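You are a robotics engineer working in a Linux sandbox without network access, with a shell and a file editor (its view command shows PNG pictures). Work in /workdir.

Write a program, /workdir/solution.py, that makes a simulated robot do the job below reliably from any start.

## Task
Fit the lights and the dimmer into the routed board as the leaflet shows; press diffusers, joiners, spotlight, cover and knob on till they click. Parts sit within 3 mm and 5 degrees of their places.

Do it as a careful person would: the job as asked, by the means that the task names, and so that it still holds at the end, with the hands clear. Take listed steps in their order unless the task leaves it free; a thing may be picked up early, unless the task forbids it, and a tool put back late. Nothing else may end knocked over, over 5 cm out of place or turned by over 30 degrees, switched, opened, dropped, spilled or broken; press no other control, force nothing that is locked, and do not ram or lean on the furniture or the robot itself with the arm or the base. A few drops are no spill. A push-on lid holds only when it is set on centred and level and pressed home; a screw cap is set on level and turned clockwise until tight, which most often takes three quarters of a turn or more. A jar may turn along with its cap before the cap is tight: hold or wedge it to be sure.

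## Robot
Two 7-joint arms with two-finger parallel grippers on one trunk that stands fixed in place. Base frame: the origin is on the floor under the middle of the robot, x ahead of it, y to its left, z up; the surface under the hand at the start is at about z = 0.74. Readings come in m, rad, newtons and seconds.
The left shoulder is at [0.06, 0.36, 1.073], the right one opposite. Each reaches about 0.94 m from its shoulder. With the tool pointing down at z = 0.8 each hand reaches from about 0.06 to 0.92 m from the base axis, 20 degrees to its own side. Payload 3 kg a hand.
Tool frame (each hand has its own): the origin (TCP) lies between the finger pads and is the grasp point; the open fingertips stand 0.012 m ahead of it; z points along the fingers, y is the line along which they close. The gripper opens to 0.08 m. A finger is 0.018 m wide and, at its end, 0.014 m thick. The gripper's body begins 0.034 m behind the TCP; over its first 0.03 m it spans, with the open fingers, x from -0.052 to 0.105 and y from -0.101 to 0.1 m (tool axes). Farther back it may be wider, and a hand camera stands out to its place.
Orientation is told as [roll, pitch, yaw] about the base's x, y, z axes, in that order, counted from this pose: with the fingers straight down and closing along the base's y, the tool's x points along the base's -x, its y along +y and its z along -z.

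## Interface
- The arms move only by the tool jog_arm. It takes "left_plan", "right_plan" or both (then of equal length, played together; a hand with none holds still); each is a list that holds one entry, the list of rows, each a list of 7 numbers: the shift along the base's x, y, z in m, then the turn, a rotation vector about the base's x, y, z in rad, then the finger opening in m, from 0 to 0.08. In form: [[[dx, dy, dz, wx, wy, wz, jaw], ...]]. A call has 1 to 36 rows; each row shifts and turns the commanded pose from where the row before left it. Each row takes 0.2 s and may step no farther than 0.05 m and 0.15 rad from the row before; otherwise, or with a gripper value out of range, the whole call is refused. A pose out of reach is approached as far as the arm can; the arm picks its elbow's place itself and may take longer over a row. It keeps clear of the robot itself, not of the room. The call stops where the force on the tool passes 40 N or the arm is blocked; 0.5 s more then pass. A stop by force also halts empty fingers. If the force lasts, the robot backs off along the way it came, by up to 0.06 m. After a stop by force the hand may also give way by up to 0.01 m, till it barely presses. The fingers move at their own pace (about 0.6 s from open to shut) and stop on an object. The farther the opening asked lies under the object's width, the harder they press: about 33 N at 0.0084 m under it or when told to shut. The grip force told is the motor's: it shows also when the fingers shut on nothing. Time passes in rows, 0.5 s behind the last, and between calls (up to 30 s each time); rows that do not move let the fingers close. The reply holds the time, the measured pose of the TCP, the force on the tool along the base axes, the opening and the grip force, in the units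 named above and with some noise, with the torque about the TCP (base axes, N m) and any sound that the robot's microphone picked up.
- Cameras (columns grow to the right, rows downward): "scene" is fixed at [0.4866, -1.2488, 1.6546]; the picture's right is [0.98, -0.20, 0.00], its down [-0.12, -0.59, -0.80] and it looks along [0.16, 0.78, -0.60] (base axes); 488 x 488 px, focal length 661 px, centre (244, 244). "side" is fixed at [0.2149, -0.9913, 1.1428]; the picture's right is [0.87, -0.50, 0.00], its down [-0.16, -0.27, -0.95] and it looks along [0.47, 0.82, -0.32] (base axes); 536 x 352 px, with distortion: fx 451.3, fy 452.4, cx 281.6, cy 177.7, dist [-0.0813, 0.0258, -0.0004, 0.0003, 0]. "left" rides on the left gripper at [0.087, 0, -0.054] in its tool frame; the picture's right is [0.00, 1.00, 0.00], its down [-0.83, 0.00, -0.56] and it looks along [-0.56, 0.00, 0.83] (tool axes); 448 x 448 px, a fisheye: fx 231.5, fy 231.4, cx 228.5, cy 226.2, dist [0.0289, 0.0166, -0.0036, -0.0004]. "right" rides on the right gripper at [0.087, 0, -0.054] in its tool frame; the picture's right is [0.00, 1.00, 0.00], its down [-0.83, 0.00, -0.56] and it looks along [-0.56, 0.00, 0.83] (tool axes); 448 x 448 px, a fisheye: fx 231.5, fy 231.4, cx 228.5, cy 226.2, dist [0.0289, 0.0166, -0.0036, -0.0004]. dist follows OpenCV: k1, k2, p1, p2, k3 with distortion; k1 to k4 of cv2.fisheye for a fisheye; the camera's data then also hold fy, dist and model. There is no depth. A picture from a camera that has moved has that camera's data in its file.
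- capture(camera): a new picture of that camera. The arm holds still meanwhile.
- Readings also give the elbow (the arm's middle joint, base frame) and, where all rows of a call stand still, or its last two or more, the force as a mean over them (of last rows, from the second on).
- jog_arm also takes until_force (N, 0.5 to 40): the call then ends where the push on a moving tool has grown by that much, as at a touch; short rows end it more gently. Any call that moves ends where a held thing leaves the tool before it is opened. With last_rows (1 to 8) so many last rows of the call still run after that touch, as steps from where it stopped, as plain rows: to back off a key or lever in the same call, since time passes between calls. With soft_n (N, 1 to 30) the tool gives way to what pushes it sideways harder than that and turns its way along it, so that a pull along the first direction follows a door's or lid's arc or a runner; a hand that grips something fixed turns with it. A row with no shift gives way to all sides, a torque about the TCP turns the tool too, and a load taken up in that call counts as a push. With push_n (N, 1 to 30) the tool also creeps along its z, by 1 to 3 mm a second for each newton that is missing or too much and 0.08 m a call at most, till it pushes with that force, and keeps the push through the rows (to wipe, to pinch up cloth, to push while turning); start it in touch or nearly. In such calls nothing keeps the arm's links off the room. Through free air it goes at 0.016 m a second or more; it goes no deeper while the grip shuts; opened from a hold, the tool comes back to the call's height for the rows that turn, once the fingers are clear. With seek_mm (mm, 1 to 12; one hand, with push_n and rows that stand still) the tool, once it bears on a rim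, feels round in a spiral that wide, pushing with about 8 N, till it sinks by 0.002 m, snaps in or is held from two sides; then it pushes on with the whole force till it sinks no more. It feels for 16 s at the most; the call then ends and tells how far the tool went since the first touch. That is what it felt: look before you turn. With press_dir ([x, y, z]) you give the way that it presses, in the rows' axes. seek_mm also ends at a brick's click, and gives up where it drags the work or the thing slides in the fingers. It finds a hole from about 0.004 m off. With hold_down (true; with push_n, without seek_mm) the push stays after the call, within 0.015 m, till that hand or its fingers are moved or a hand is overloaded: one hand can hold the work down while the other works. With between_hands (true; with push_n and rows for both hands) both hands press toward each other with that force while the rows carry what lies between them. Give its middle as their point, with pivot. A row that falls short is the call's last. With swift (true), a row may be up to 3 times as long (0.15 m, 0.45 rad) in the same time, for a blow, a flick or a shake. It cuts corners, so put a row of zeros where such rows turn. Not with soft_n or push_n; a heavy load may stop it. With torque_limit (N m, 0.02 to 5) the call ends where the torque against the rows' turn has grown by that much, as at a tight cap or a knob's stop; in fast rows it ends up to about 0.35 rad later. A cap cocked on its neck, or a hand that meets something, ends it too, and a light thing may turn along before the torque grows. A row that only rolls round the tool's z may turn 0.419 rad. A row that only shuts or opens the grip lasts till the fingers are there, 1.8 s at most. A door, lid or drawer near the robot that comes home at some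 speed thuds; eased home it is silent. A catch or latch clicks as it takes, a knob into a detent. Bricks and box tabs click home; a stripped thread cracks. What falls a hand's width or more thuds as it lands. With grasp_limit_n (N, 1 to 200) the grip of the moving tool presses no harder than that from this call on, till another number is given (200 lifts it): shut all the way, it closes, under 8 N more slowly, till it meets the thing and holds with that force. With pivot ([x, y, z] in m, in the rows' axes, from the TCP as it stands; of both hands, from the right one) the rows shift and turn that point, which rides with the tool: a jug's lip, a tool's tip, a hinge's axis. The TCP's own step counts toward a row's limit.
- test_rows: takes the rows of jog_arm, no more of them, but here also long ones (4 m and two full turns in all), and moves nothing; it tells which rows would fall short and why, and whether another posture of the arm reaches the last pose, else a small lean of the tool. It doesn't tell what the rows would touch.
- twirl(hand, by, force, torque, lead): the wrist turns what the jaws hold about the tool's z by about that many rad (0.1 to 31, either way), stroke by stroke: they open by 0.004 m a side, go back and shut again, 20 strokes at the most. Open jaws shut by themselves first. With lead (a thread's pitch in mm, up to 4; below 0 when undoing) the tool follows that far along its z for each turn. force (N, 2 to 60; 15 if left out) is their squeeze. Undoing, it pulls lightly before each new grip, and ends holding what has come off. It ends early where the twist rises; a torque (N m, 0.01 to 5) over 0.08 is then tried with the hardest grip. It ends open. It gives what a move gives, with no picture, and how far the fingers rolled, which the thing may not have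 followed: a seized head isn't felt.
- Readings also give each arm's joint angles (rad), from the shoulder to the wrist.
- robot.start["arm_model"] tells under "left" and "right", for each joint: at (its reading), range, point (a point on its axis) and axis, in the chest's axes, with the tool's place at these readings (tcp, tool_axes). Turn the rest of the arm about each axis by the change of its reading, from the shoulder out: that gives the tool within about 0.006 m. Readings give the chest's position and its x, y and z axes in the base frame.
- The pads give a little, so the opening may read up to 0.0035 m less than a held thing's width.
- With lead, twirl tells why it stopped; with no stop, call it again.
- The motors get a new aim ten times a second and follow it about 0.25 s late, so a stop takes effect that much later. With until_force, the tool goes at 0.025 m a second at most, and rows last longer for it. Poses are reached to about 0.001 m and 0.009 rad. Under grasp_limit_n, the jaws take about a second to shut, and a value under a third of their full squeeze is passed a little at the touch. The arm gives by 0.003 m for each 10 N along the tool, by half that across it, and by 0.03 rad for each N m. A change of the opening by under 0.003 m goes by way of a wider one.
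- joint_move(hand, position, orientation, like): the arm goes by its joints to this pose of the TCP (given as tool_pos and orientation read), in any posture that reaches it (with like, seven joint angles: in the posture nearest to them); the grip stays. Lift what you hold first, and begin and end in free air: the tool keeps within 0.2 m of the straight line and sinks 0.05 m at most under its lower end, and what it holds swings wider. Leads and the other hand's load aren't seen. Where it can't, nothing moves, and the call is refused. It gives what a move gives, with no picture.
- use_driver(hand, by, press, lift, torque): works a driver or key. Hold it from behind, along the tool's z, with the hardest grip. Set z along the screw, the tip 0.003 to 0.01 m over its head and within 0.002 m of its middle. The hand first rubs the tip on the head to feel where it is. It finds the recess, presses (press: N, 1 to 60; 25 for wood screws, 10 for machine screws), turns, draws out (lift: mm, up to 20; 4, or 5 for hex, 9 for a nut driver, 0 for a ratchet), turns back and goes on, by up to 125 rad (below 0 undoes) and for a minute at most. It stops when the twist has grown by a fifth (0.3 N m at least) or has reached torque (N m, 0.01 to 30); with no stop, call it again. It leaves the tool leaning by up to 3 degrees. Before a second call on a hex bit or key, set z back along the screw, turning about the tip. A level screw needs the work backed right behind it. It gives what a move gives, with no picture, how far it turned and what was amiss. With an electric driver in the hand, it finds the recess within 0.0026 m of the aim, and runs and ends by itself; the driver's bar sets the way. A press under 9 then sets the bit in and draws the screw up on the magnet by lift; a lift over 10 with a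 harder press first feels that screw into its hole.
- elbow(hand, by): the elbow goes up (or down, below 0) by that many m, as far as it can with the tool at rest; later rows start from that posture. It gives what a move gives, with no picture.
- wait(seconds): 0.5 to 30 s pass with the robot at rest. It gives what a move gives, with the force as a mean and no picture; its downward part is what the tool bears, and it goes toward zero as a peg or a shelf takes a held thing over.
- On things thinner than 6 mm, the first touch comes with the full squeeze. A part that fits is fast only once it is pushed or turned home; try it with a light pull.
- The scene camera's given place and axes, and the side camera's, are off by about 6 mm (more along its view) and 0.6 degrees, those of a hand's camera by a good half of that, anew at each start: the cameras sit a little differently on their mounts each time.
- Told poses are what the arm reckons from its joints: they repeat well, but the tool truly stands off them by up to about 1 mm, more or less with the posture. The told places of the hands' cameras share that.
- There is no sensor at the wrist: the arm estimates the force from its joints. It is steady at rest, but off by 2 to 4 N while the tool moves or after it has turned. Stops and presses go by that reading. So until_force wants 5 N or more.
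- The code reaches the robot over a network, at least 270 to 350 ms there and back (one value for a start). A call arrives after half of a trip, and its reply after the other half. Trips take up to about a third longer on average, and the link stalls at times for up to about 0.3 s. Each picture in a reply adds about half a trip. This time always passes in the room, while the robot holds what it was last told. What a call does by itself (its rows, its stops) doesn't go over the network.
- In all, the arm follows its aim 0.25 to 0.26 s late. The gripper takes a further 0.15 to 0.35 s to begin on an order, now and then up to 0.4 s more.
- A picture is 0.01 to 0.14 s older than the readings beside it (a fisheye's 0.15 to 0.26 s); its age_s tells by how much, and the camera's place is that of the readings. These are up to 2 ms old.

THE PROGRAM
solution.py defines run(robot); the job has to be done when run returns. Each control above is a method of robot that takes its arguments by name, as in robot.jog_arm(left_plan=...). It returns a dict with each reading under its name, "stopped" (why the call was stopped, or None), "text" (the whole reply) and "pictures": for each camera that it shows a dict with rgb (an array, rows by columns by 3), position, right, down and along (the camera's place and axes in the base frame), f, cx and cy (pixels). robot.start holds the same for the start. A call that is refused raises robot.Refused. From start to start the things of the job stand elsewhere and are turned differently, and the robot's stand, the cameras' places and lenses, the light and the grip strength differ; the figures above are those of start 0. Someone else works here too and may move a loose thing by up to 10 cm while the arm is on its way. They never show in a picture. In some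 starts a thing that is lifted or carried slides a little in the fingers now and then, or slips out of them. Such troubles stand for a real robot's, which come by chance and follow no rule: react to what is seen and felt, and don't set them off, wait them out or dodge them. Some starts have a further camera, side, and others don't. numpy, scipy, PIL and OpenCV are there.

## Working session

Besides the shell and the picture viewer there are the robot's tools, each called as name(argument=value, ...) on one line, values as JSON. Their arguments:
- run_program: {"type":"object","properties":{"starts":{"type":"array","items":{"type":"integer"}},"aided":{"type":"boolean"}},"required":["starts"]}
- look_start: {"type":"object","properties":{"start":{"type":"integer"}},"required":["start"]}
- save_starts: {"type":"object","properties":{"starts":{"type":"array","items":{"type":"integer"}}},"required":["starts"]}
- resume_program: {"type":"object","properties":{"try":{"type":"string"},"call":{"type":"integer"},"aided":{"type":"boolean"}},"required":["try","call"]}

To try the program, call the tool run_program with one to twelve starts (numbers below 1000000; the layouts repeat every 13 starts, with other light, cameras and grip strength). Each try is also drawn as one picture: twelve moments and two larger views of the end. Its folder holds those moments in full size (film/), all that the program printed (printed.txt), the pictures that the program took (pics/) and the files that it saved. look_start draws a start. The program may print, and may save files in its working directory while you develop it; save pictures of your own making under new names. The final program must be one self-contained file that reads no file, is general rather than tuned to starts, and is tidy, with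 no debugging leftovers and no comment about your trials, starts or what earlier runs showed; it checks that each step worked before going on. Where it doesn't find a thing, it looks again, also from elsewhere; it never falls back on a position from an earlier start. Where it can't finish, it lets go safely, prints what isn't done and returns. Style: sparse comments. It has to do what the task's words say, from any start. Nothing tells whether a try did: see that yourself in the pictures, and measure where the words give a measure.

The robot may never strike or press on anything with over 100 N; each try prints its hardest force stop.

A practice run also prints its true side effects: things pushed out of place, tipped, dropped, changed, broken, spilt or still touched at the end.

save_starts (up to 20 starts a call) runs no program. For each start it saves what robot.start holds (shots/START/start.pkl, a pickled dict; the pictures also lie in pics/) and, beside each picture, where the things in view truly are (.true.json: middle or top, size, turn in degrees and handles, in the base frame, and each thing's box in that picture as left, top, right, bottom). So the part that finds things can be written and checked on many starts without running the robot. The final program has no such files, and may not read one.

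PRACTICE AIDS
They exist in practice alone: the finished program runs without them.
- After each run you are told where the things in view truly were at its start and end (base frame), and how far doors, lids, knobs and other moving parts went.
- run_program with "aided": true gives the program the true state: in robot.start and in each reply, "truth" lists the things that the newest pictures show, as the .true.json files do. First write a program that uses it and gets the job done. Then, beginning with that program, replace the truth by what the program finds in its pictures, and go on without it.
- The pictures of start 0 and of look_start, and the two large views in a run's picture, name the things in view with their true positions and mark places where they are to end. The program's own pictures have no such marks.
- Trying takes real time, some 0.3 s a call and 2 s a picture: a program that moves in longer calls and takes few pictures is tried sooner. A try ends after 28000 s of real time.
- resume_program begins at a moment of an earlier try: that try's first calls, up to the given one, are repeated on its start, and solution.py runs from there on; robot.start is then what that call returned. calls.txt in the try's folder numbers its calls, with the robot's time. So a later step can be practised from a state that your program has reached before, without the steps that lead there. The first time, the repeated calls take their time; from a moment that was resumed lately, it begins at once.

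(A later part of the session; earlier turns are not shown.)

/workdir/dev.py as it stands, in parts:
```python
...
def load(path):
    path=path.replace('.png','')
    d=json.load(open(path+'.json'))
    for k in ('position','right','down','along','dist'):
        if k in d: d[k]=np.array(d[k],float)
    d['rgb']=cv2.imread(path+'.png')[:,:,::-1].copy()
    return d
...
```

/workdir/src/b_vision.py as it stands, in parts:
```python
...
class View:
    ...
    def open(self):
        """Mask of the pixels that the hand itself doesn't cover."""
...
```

```bash
cd /workdir; cat lib0.py; cat exp.py; cat montage.py; ls runs; cat lay.py
```

```text
import numpy as np, cv2, pickle
from scipy.spatial.transform import Rotation as Rot
R0=np.diag([-1.,1,-1])
def Rof(rpy): return Rot.from_euler('xyz',rpy).as_matrix()@R0
def pose(yaw,lean=0,roll=0):
    "yaw: heading (deg); lean: fingertips swing toward the camera side (deg)"
    return Rot.from_euler('ZYX',[yaw,lean,roll],degrees=True).as_matrix()@R0
def ypr(R): return np.round(Rot.from_matrix(R@R0).as_euler('ZYX',degrees=True),2)
class Arm:
    def __init__(s,robot,name):
        s.r=robot;s.n=name;s.upd(robot.start);s.p=s.mp.copy();s.R=s.mR.copy();s.jaw=min(0.08,robot.start[name+'_finger_gap'])
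    def upd(s,o):
        s.o=o;s.mp=np.array(o[s.n+'_tool_pos']);s.mR=Rof(o[s.n+'_orientation']);s.F=np.array(o[s.n+'_ft_force']);s.gap=o[s.n+'_finger_gap']
    def jog(s,rows,**kw):
        o=s.r.jog_arm(**{s.n+'_plan':[[list(map(float,r)) for r in rows]]},**kw); s.upd(o); return o
    def go(s,p=None,R=None,jaw=None,step=0.04,rstep=0.14,still=0,**kw):
        R=s.R if R is None else R
        p=s.p if p is None else np.array(p,float)
        if jaw is not None: s.jaw=jaw
        d=p-s.p; w=Rot.from_matrix(R@s.R.T).as_rotvec()
        n=int(max(1,np.ceil(np.linalg.norm(d)/step),np.ceil(np.linalg.norm(w)/rstep)))
        rows=[[*(d/n),*(w/n),s.jaw]]*n+[[0]*6+[s.jaw]]*still
        for i in range(0,len(rows),36):
            o=s.jog(rows[i:i+36],**kw)
            if o['stopped']: break
        s.p=p;s.R=R
        if o['stopped'] or np.linalg.norm(s.mp-p)>0.004:
            s.p=s.mp.copy();s.R=s.mR.copy()
        return o
    def show(s,tag='',full=False):
        o=s.o
        print(tag,o['time'],'p',s.mp,'err',np.round((s.mp-s.p)*1000,1),ypr(s.mR),'F',s.F,'T',o[s.n+'_torque'],'gap',s.gap,o[s.n+'_gripper_force'],'q',o[s.n+'_joint angles'],'|',o['stopped'])
        ex=[l for l in o['text'].split('\n') if not l.startswith(('left_','right_','time','chest','left joints','right joints'))]
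        if ex: print('     ',ex)
def truth(o,name): return [t for t in o['truth'] if t['name']==name]
np.set_printoptions(suppress=True,precision=4,linewidth=200)
SHOTS=[]
def snap(A,tag):
    o=A.r.wait(seconds=0.5)
    d=np.array(o[A.n+'_tool_pos'])-A.mp
    A.upd(o)
    k=A.r.capture(camera=A.n); o['truth']=k.get('truth')
    c=dict(k['pictures'][A.n]); c.update(tag=tag,hand=A.n,tool=A.mp.copy(),R=A.mR.copy(),q=o[A.n+'_joint angles'],gap=A.gap,truth=o.get('truth'),time=o['time'])
    SHOTS.append(c); print('snap',tag,'drift',np.round(d*1000,1),'err',np.round((A.mp-A.p)*1000,1),ypr(A.mR),o[A.n+'_joint angles'])
    return c
def dump(): pickle.dump(SHOTS,open('shots.pkl','wb'))
def turn(A,p,y0,y1,lean=0):
    n=int(abs(y1-y0)//100)+1; p0=A.p.copy()
    for k in range(1,n+1):
        o=A.go(p0+(np.array(p)-p0)*k/n,pose(y0+(y1-y0)*k/n,lean))
    return o
def extra(o): return [l[:150] for l in o['text'].split('\n') if not l.startswith(('left_','right_','time','chest','left joints','right joints','stops so far'))]
def fine(A,p,R,n=4,tol=0.00015):
    out=[]
    for k in range(n):
        d=np.array(p)-A.mp; w=Rot.from_matrix(R@A.mR.T).as_rotvec()
        out.append((np.round(d*1000,1).tolist(),np.round(w*1000).tolist()))
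        if np.abs(d).max()<tol and np.abs(w).max()<0.002: break
        A.jog([[*d,*w,A.jaw],[0]*6+[A.jaw],[0]*6+[A.jaw]])
    A.p=np.array(p,float);A.R=R
    return out
def run(robot):
    L=Arm(robot,'left');A=Arm(robot,'right')
    A.go([0.55,-0.3,1.15])
    def pic(tag):
        c=snap(A,tag); L.upd(A.o); c['lp']=L.mp.copy(); c['lR']=L.mR.copy(); L.show(tag)
    L.go([0.66,0.05,0.9],pose(0,0,-90),jaw=0.03)
    A.go([0.72,0.07,1.12],pose(0,0)); pic('side')
    A.go([0.75,0.09,1.08],pose(0,0)); pic('side2')
    A.go([0.55,-0.3,1.15])
    R=Rot.from_euler('y',80,degrees=True).as_matrix()@pose(0,0,-90)
    L.go([0.66,0.05,0.95],pose(0,0,-90)); L.go(R=Rot.from_euler('y',-90,degrees=True).as_matrix()@pose(0,0,-90))
    A.go([0.72,0.07,1.15],pose(0,0)); pic('back')
    dump()
import sys, cv2, numpy as np
def montage(paths, out, cols=3, scale=1.0):
    ims=[cv2.imread(p) if isinstance(p,str) else p for p in paths]
    ims=[cv2.resize(i,None,fx=scale,fy=scale,interpolation=cv2.INTER_CUBIC if scale>1 else cv2.INTER_AREA) for i in ims]
    h=max(i.shape[0] for i in ims); w=max(i.shape[1] for i in ims)
    rows=(len(ims)+cols-1)//cols
    M=np.zeros((rows*h,cols*w,3),np.uint8)
    for k,i in enumerate(ims):
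        M[k//cols*h:k//cols*h+i.shape[0],k%cols*w:k%cols*w+i.shape[1]]=i
    cv2.imwrite(out,M)
if __name__=='__main__':
    montage(sys.argv[4:],sys.argv[1],int(sys.argv[2]),float(sys.argv[3]))
002_start0
003_start0
004_start7
005_start7
006_start0
007_start7
008_start13
008_start14
008_start15
008_start16
008_start17
008_start18
008_start19
009_start20
009_start21
009_start22
009_start23
009_start24
009_start25
010_start34
011_start34
import json,numpy as np,cv2
ims=[]
for s in range(13):
    T={}
    for cam in('scene','left','right','side'):
        try: d=json.load(open(f'shots/{s}/pics/000_{cam}.true.json'))
        except: continue
        for t in d['things']: T[(t['name'],tuple(t['centre']))]=t
    im=np.full((330,640,3),255,np.uint8)
    f=lambda x,y:(int(290-y*520),int(320-(x-0.45)*520))
    for x in (0.55,0.7,0.8,0.9): cv2.line(im,f(x,0.55),f(x,-0.7),(220,220,220),1)
    for sg in (1,-1):
        cv2.circle(im,f(0.06,0.36*sg),int(0.79*520),(0,160,0),1)
        cv2.circle(im,f(0.06,0.36*sg),int(0.87*520),(0,160,220),1)
    for t in T.values():
        c=t['centre'];a=np.radians(t['yaw']);R=np.array([[np.cos(a),-np.sin(a)],[np.sin(a),np.cos(a)]])
        P=np.array([[1,1],[1,-1],[-1,-1],[-1,1]])*np.array(t['size'][:2])/2@R.T+c[:2]
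        col=(0,0,255) if 'diff' in t['name'] else (255,0,0) if 'bar' in t['name'] else (0,0,0)
        cv2.polylines(im,[np.array([f(*p) for p in P])],True,col,1)
        if 'board' in t['name']:
            for (x,y,w,h) in [(0,70,211,19),(125,0,19,103),(-125,18,19,67),(-125,-56,45,45),(0,-30,49,49)]:
                P=(np.array([[1,1],[1,-1],[-1,-1],[-1,1]])*[w/2,h/2]+[x,y])/1000@R.T+c[:2]
                cv2.polylines(im,[np.array([f(*p) for p in P])],True,(0,100,200),1)
        elif t['size'][0]<0.06: cv2.putText(im,t['name'].split()[-1][:2],f(*c[:2]),0,0.35,(0,0,0))
    cv2.putText(im,str(s),(5,20),0,0.6,(0,0,0))
    ims.append(im)
from montage import montage
montage(ims,'v/lay.png',3,1.0)
```

View /workdir/start0/pics/000_scene.png

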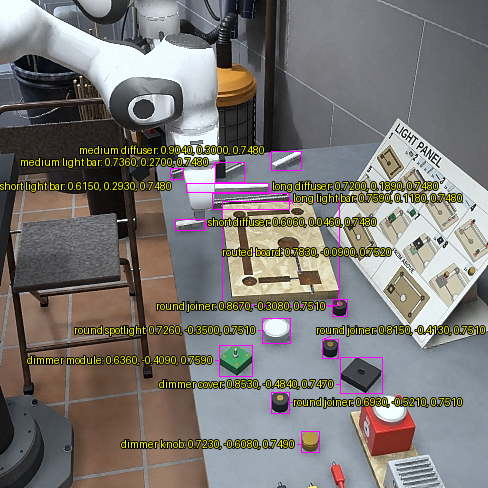

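View /workdir/v/sv.png

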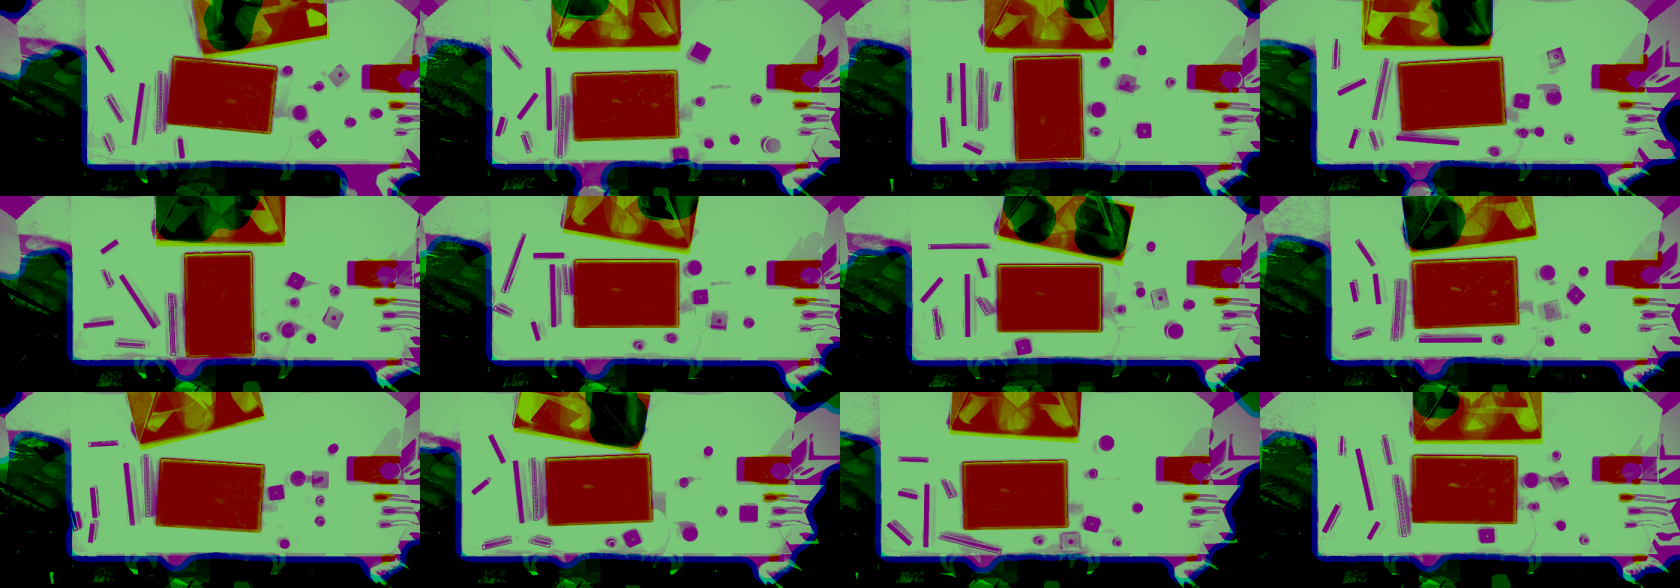

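View /workdir/v/lay.png

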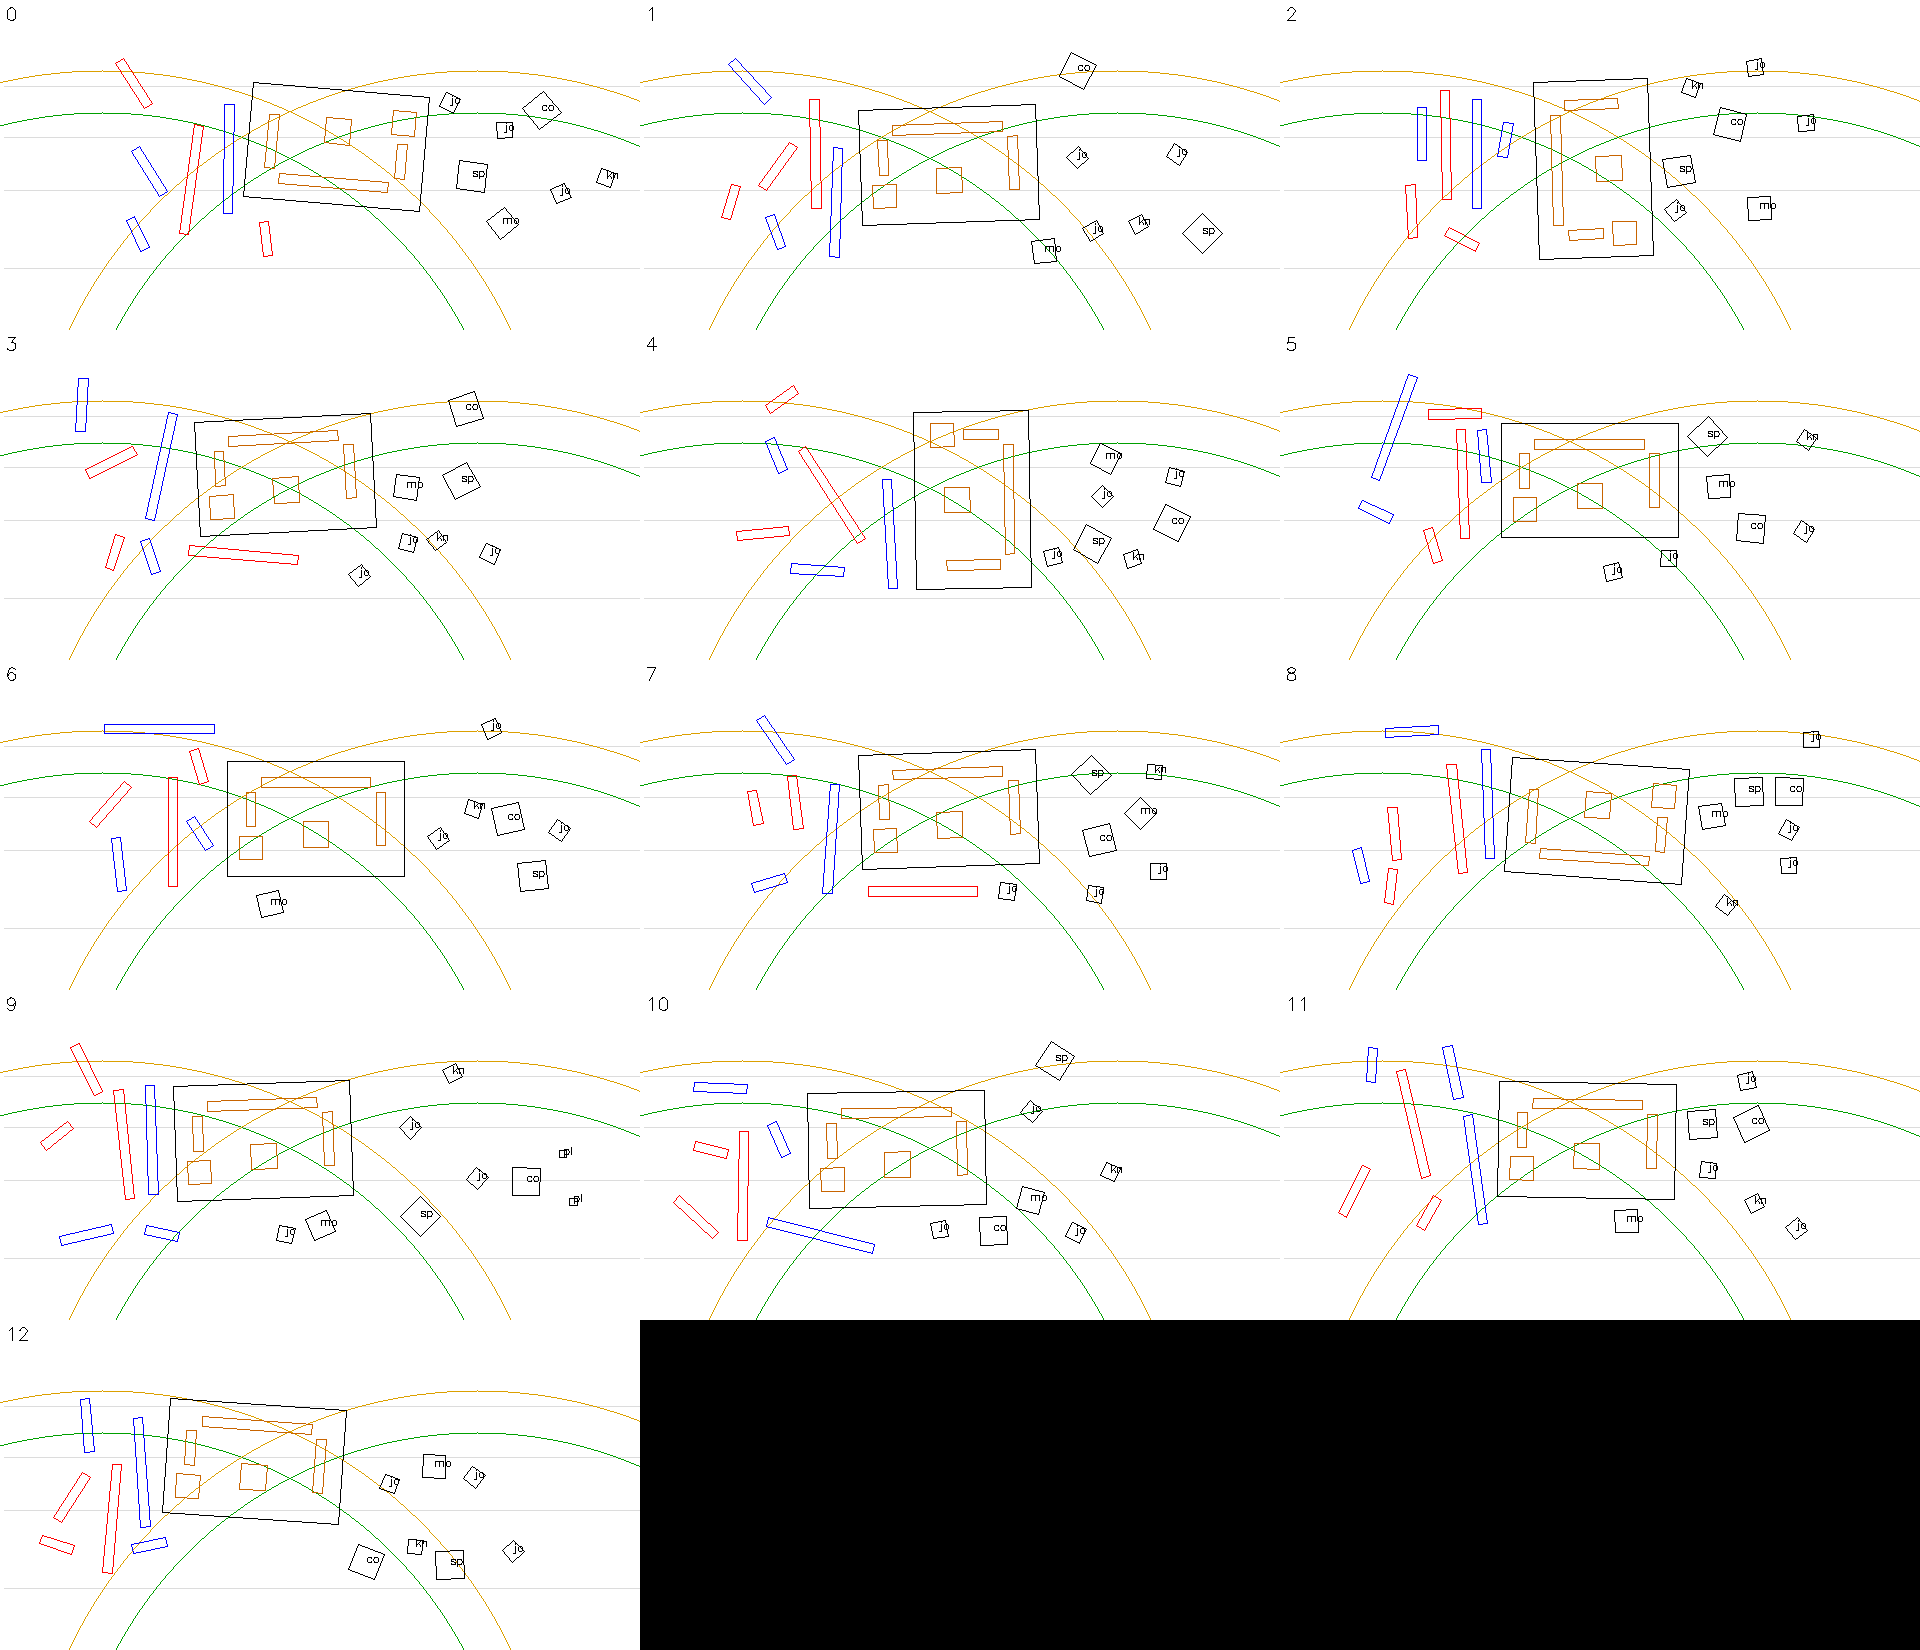

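```bash
cd /workdir; python -c "
import pickle,json
s=pickle.load(open('shots/0/start.pkl','rb'))
print(s.keys()); print(json.dumps(s['arm_model'])[:2500]); print(s['text'][:1500])
d=json.load(open('shots/0/pics/000_scene.true.json')); print(d['things'][:2])
"; ls runs/007_start7; tail -n 30 runs/007_start7/printed.txt | cut -c1-260
```

```text
dict_keys(['stopped', 'text', 'time', 'left_tool_pos', 'left_orientation', 'left_ft_force', 'left_torque', 'left_finger_gap', 'left_gripper_force', 'left_joint angles', 'left_elbow', 'right_tool_pos', 'right_orientation', 'right_ft_force', 'right_torque', 'right_finger_gap', 'right_gripper_force', 'right_joint angles', 'right_elbow', 'chest position', 'chest axes', 'pictures', 'arm_model'])
{"left": {"at": [0.21747, 0.0096, 0.0932, 2.11429, -0.00105, 1.01805, 0.31102], "range": [[-2.86234, 2.86234], [-1.72788, 1.72788], [-2.86234, 2.86234], [0.10472, 3.03687], [-2.86234, 2.86234], [-0.57596, 3.12414], [-3.64774, 2.07694]], "point": [[0.06, 0.36, 0.0], [0.06, 0.36, 0.0], [0.063, 0.3593, 0.316], [0.1415, 0.3341, 0.3152], [0.4938, 0.2209, 0.1837], [0.4938, 0.2209, 0.1837], [0.5776, 0.1939, 0.0767]], "axis": [[0.0, 0.0, -1.0], [0.2157, 0.9765, 0.0], [-0.0094, 0.0021, -1.0], [0.3057, 0.9521, -0.0009], [-0.81, 0.2606, 0.5253], [0.3063, 0.9519, 0.0], [0.0004, -0.0001, 1.0]], "slides": [false, false, false, false, false, false, false], "tcp": [0.5775, 0.1939, -0.0233], "tool_axes": [[-1.0, 0.0003, 0.0004], [0.0003, 1.0, 0.0001], [-0.0004, 0.0001, -1.0]]}, "right": {"at": [0.09355, 0.03421, 0.08273, 2.1691, -0.00349, 0.93864, 0.17925], "range": [[-2.86234, 2.86234], [-1.72788, 1.72788], [-2.86234, 2.86234], [0.10472, 3.03687], [-2.86234, 2.86234], [-0.57596, 3.12414], [-3.64774, 2.07694]], "point": [[0.06, -0.36, 0.0], [0.06, -0.36, 0.0],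 [0.0707, -0.359, 0.3158], [0.1519, -0.3445, 0.313], [0.5048, -0.2812, 0.1526], [0.5048, -0.2812, 0.1526], [0.5914, -0.2656, 0.0456]], "axis": [[0.0, 0.0, 1.0], [-0.0935, 0.9956, 0.0], [0.034, 0.0032, 0.9994], [-0.1753, 0.9845, 0.0028], [0.7939, 0.1431, -0.591], [-0.1774, 0.9841, 0.0], [-0.0001, -0.0001, -1.0]], "slides": [false, false, false, false, false, false, false], "tcp": [0.5914, -0.2656, -0.0544], "tool_axes": [[-1.0, 0.0009, 0.0001], [0.0009, 1.0, -0.0001], [-0.0001, -0.0001, -1.0]]}}
time: 0.0
left_tool_pos: [0.5776, 0.1938, 1.0497]
left_orientation: [0.0, 0.0, 0.0]
left_ft_force: [0.0, 0.0, 0.0]
left_torque: [0.0, 0.0, 0.0]
left_finger_gap: 0.08
left_gripper_force: 0.0
left_joint angles: [0.218, 0.01, 0.093, 2.114, -0.002, 1.018, 0.311]
left_elbow: [0.1421, 0.3339, 1.388]
right_tool_pos: [0.5914, -0.2657, 1.0186]
right_orientation: [0.0, 0.0, -0.002]
right_ft_force: [0.0, 0.0, 0.0]
right_torque: [0.0, 0.0, 0.0]
right_finger_gap: 0.08
right_gripper_force: 0.1
right_joint angles: [0.094, 0.035, 0.082, 2.169, -0.003, 0.939, 0.18]
right_elbow: [0.152, -0.345, 1.3859]
chest position: [0.0, 0.0, 1.0729]
chest axes: [[1.0, -0.0002, 0.0], [0.0002, 1.0, 0.0], [0.0, 0.0, 1.0]]
[{'name': 'routed board', 'centre': [0.783, -0.09, 0.752], 'size': [0.34, 0.22, 0.024], 'yaw': 85.0, 'tilt': 0, 'foot_top_z': [0.74, 0.764], 'box': [222, 201, 339, 305]}, {'name': 'long light bar', 'centre': [0.759, 0.118, 0.748], 'size': [0.21, 0.018, 0.016], 'yaw': -1.0, 'tilt': 0, 'foot_top_z': [0.74, 0.756], 'box': [212, 193, 289, 209]}]
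calls.txt
film
film.png
pics
printed.txt
shots.pkl
solution.py
snap dimmer knob hover drift [ 0.   0.  -0.1] err [-0.3  0.3 -0.2] [-177.73   12.2     0.  ] [0.361, 1.079, 0.393, 1.15, -0.613, 0.841, -2.269]
  tcp z with bottom at board top 0.7856
     z 0.8154 xy [-0.2  0.3] F [-0.1  0.2 -0.1] []
     z 0.8147 xy [-0.2  0.5] F [-0.1  0.9  0.2] []
     z 0.8135 xy [-0.2  0.2] F [0.1 1.  0.2] []
     z 0.8124 xy [0.  0.5] F [-0.4  0.4 -0.4] []
     z 0.8115 xy [-0.2  0.5] F [-0.2  0.3 -0.1] []
     z 0.8105 xy [-0.1  0.2] F [ 0.8 -0.3  0.2] []
     z 0.8096 xy [0.  0.3] F [ 1.1  0.5 -0.2] []
     z 0.8087 xy [0.  0.4] F [ 1.5 -0.6  0.4] []
     z 0.8078 xy [-0.2  0.3] F [0.  0.6 0.3] []
     z 0.8063 xy [0.1 0.2] F [0.4 0.1 0.8] []
     z 0.8058 xy [0.1 0.2] F [0.  0.8 2. ] []
     z 0.8056 xy [0.2 0.2] F [0.  1.2 3.2] []
     z 0.8056 xy [0.3 0.3] F [-0.7  0.3  5.1] []
     z 0.8055 xy [0.4 0.4] F [-1.2  0.1  7. ] []
     z 0.8054 xy [0.7 0.6] F [-1.9 -0.5  8.5] []
     z 0.8054 xy [0.7 0.6] F [-1.6  0.7  9.3] []
     z 0.8053 xy [0.7 0.6] F [-2.2  0.1 10.6] []
     z 0.8055 xy [0.8 0.8] F [-3.1 -0.5 12.1] []
     z 0.8055 xy [0.8 0.9] F [-3.8 -1.2 13.7] []
     z 0.8054 xy [0.9 0.9] F [-4.8 -1.9 14.9] []
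     z 0.8054 xy [0.9 0.9] F [-5.1 -2.7 16.6] []
     z 0.8054 xy [0.9 1. ] F [-3.4 -3.3 17.3] []
     z 0.8053 xy [0.9 1. ] F [-4.1 -3.7 18.9] ['heard: pop']
     z 0.8053 xy [1.  1.1] F [-5.  -4.1 20.3] []
     z 0.8053 xy [1.  1.1] F [-5.7 -4.5 22.3] []
     z 0.8052 xy [1.  1.1] F [-6.9 -5.1 23.8] []
snap dimmer knob after drift [ 0.  -0.1  0.2] err [ 0.  -0.1  0.2] [-177.73   12.03    0.11] [0.354, 1.047, 0.403, 1.159, -0.6, 0.869, -2.278]
[{'name': 'dimmer knob', 'centre': [0.887, -0.282, 0.749], 'size': [0.028, 0.028, 0.018], 'yaw': -18.0, 'tilt': 180, 'foot_top_z': [0.74, 0.758]}] [{'name': 'routed board', 'centre': [0.779, -0.037, 0.752], 'size': [0.34, 0.22, 0.024], 'yaw': -88.0, 'tilt': 0,
```

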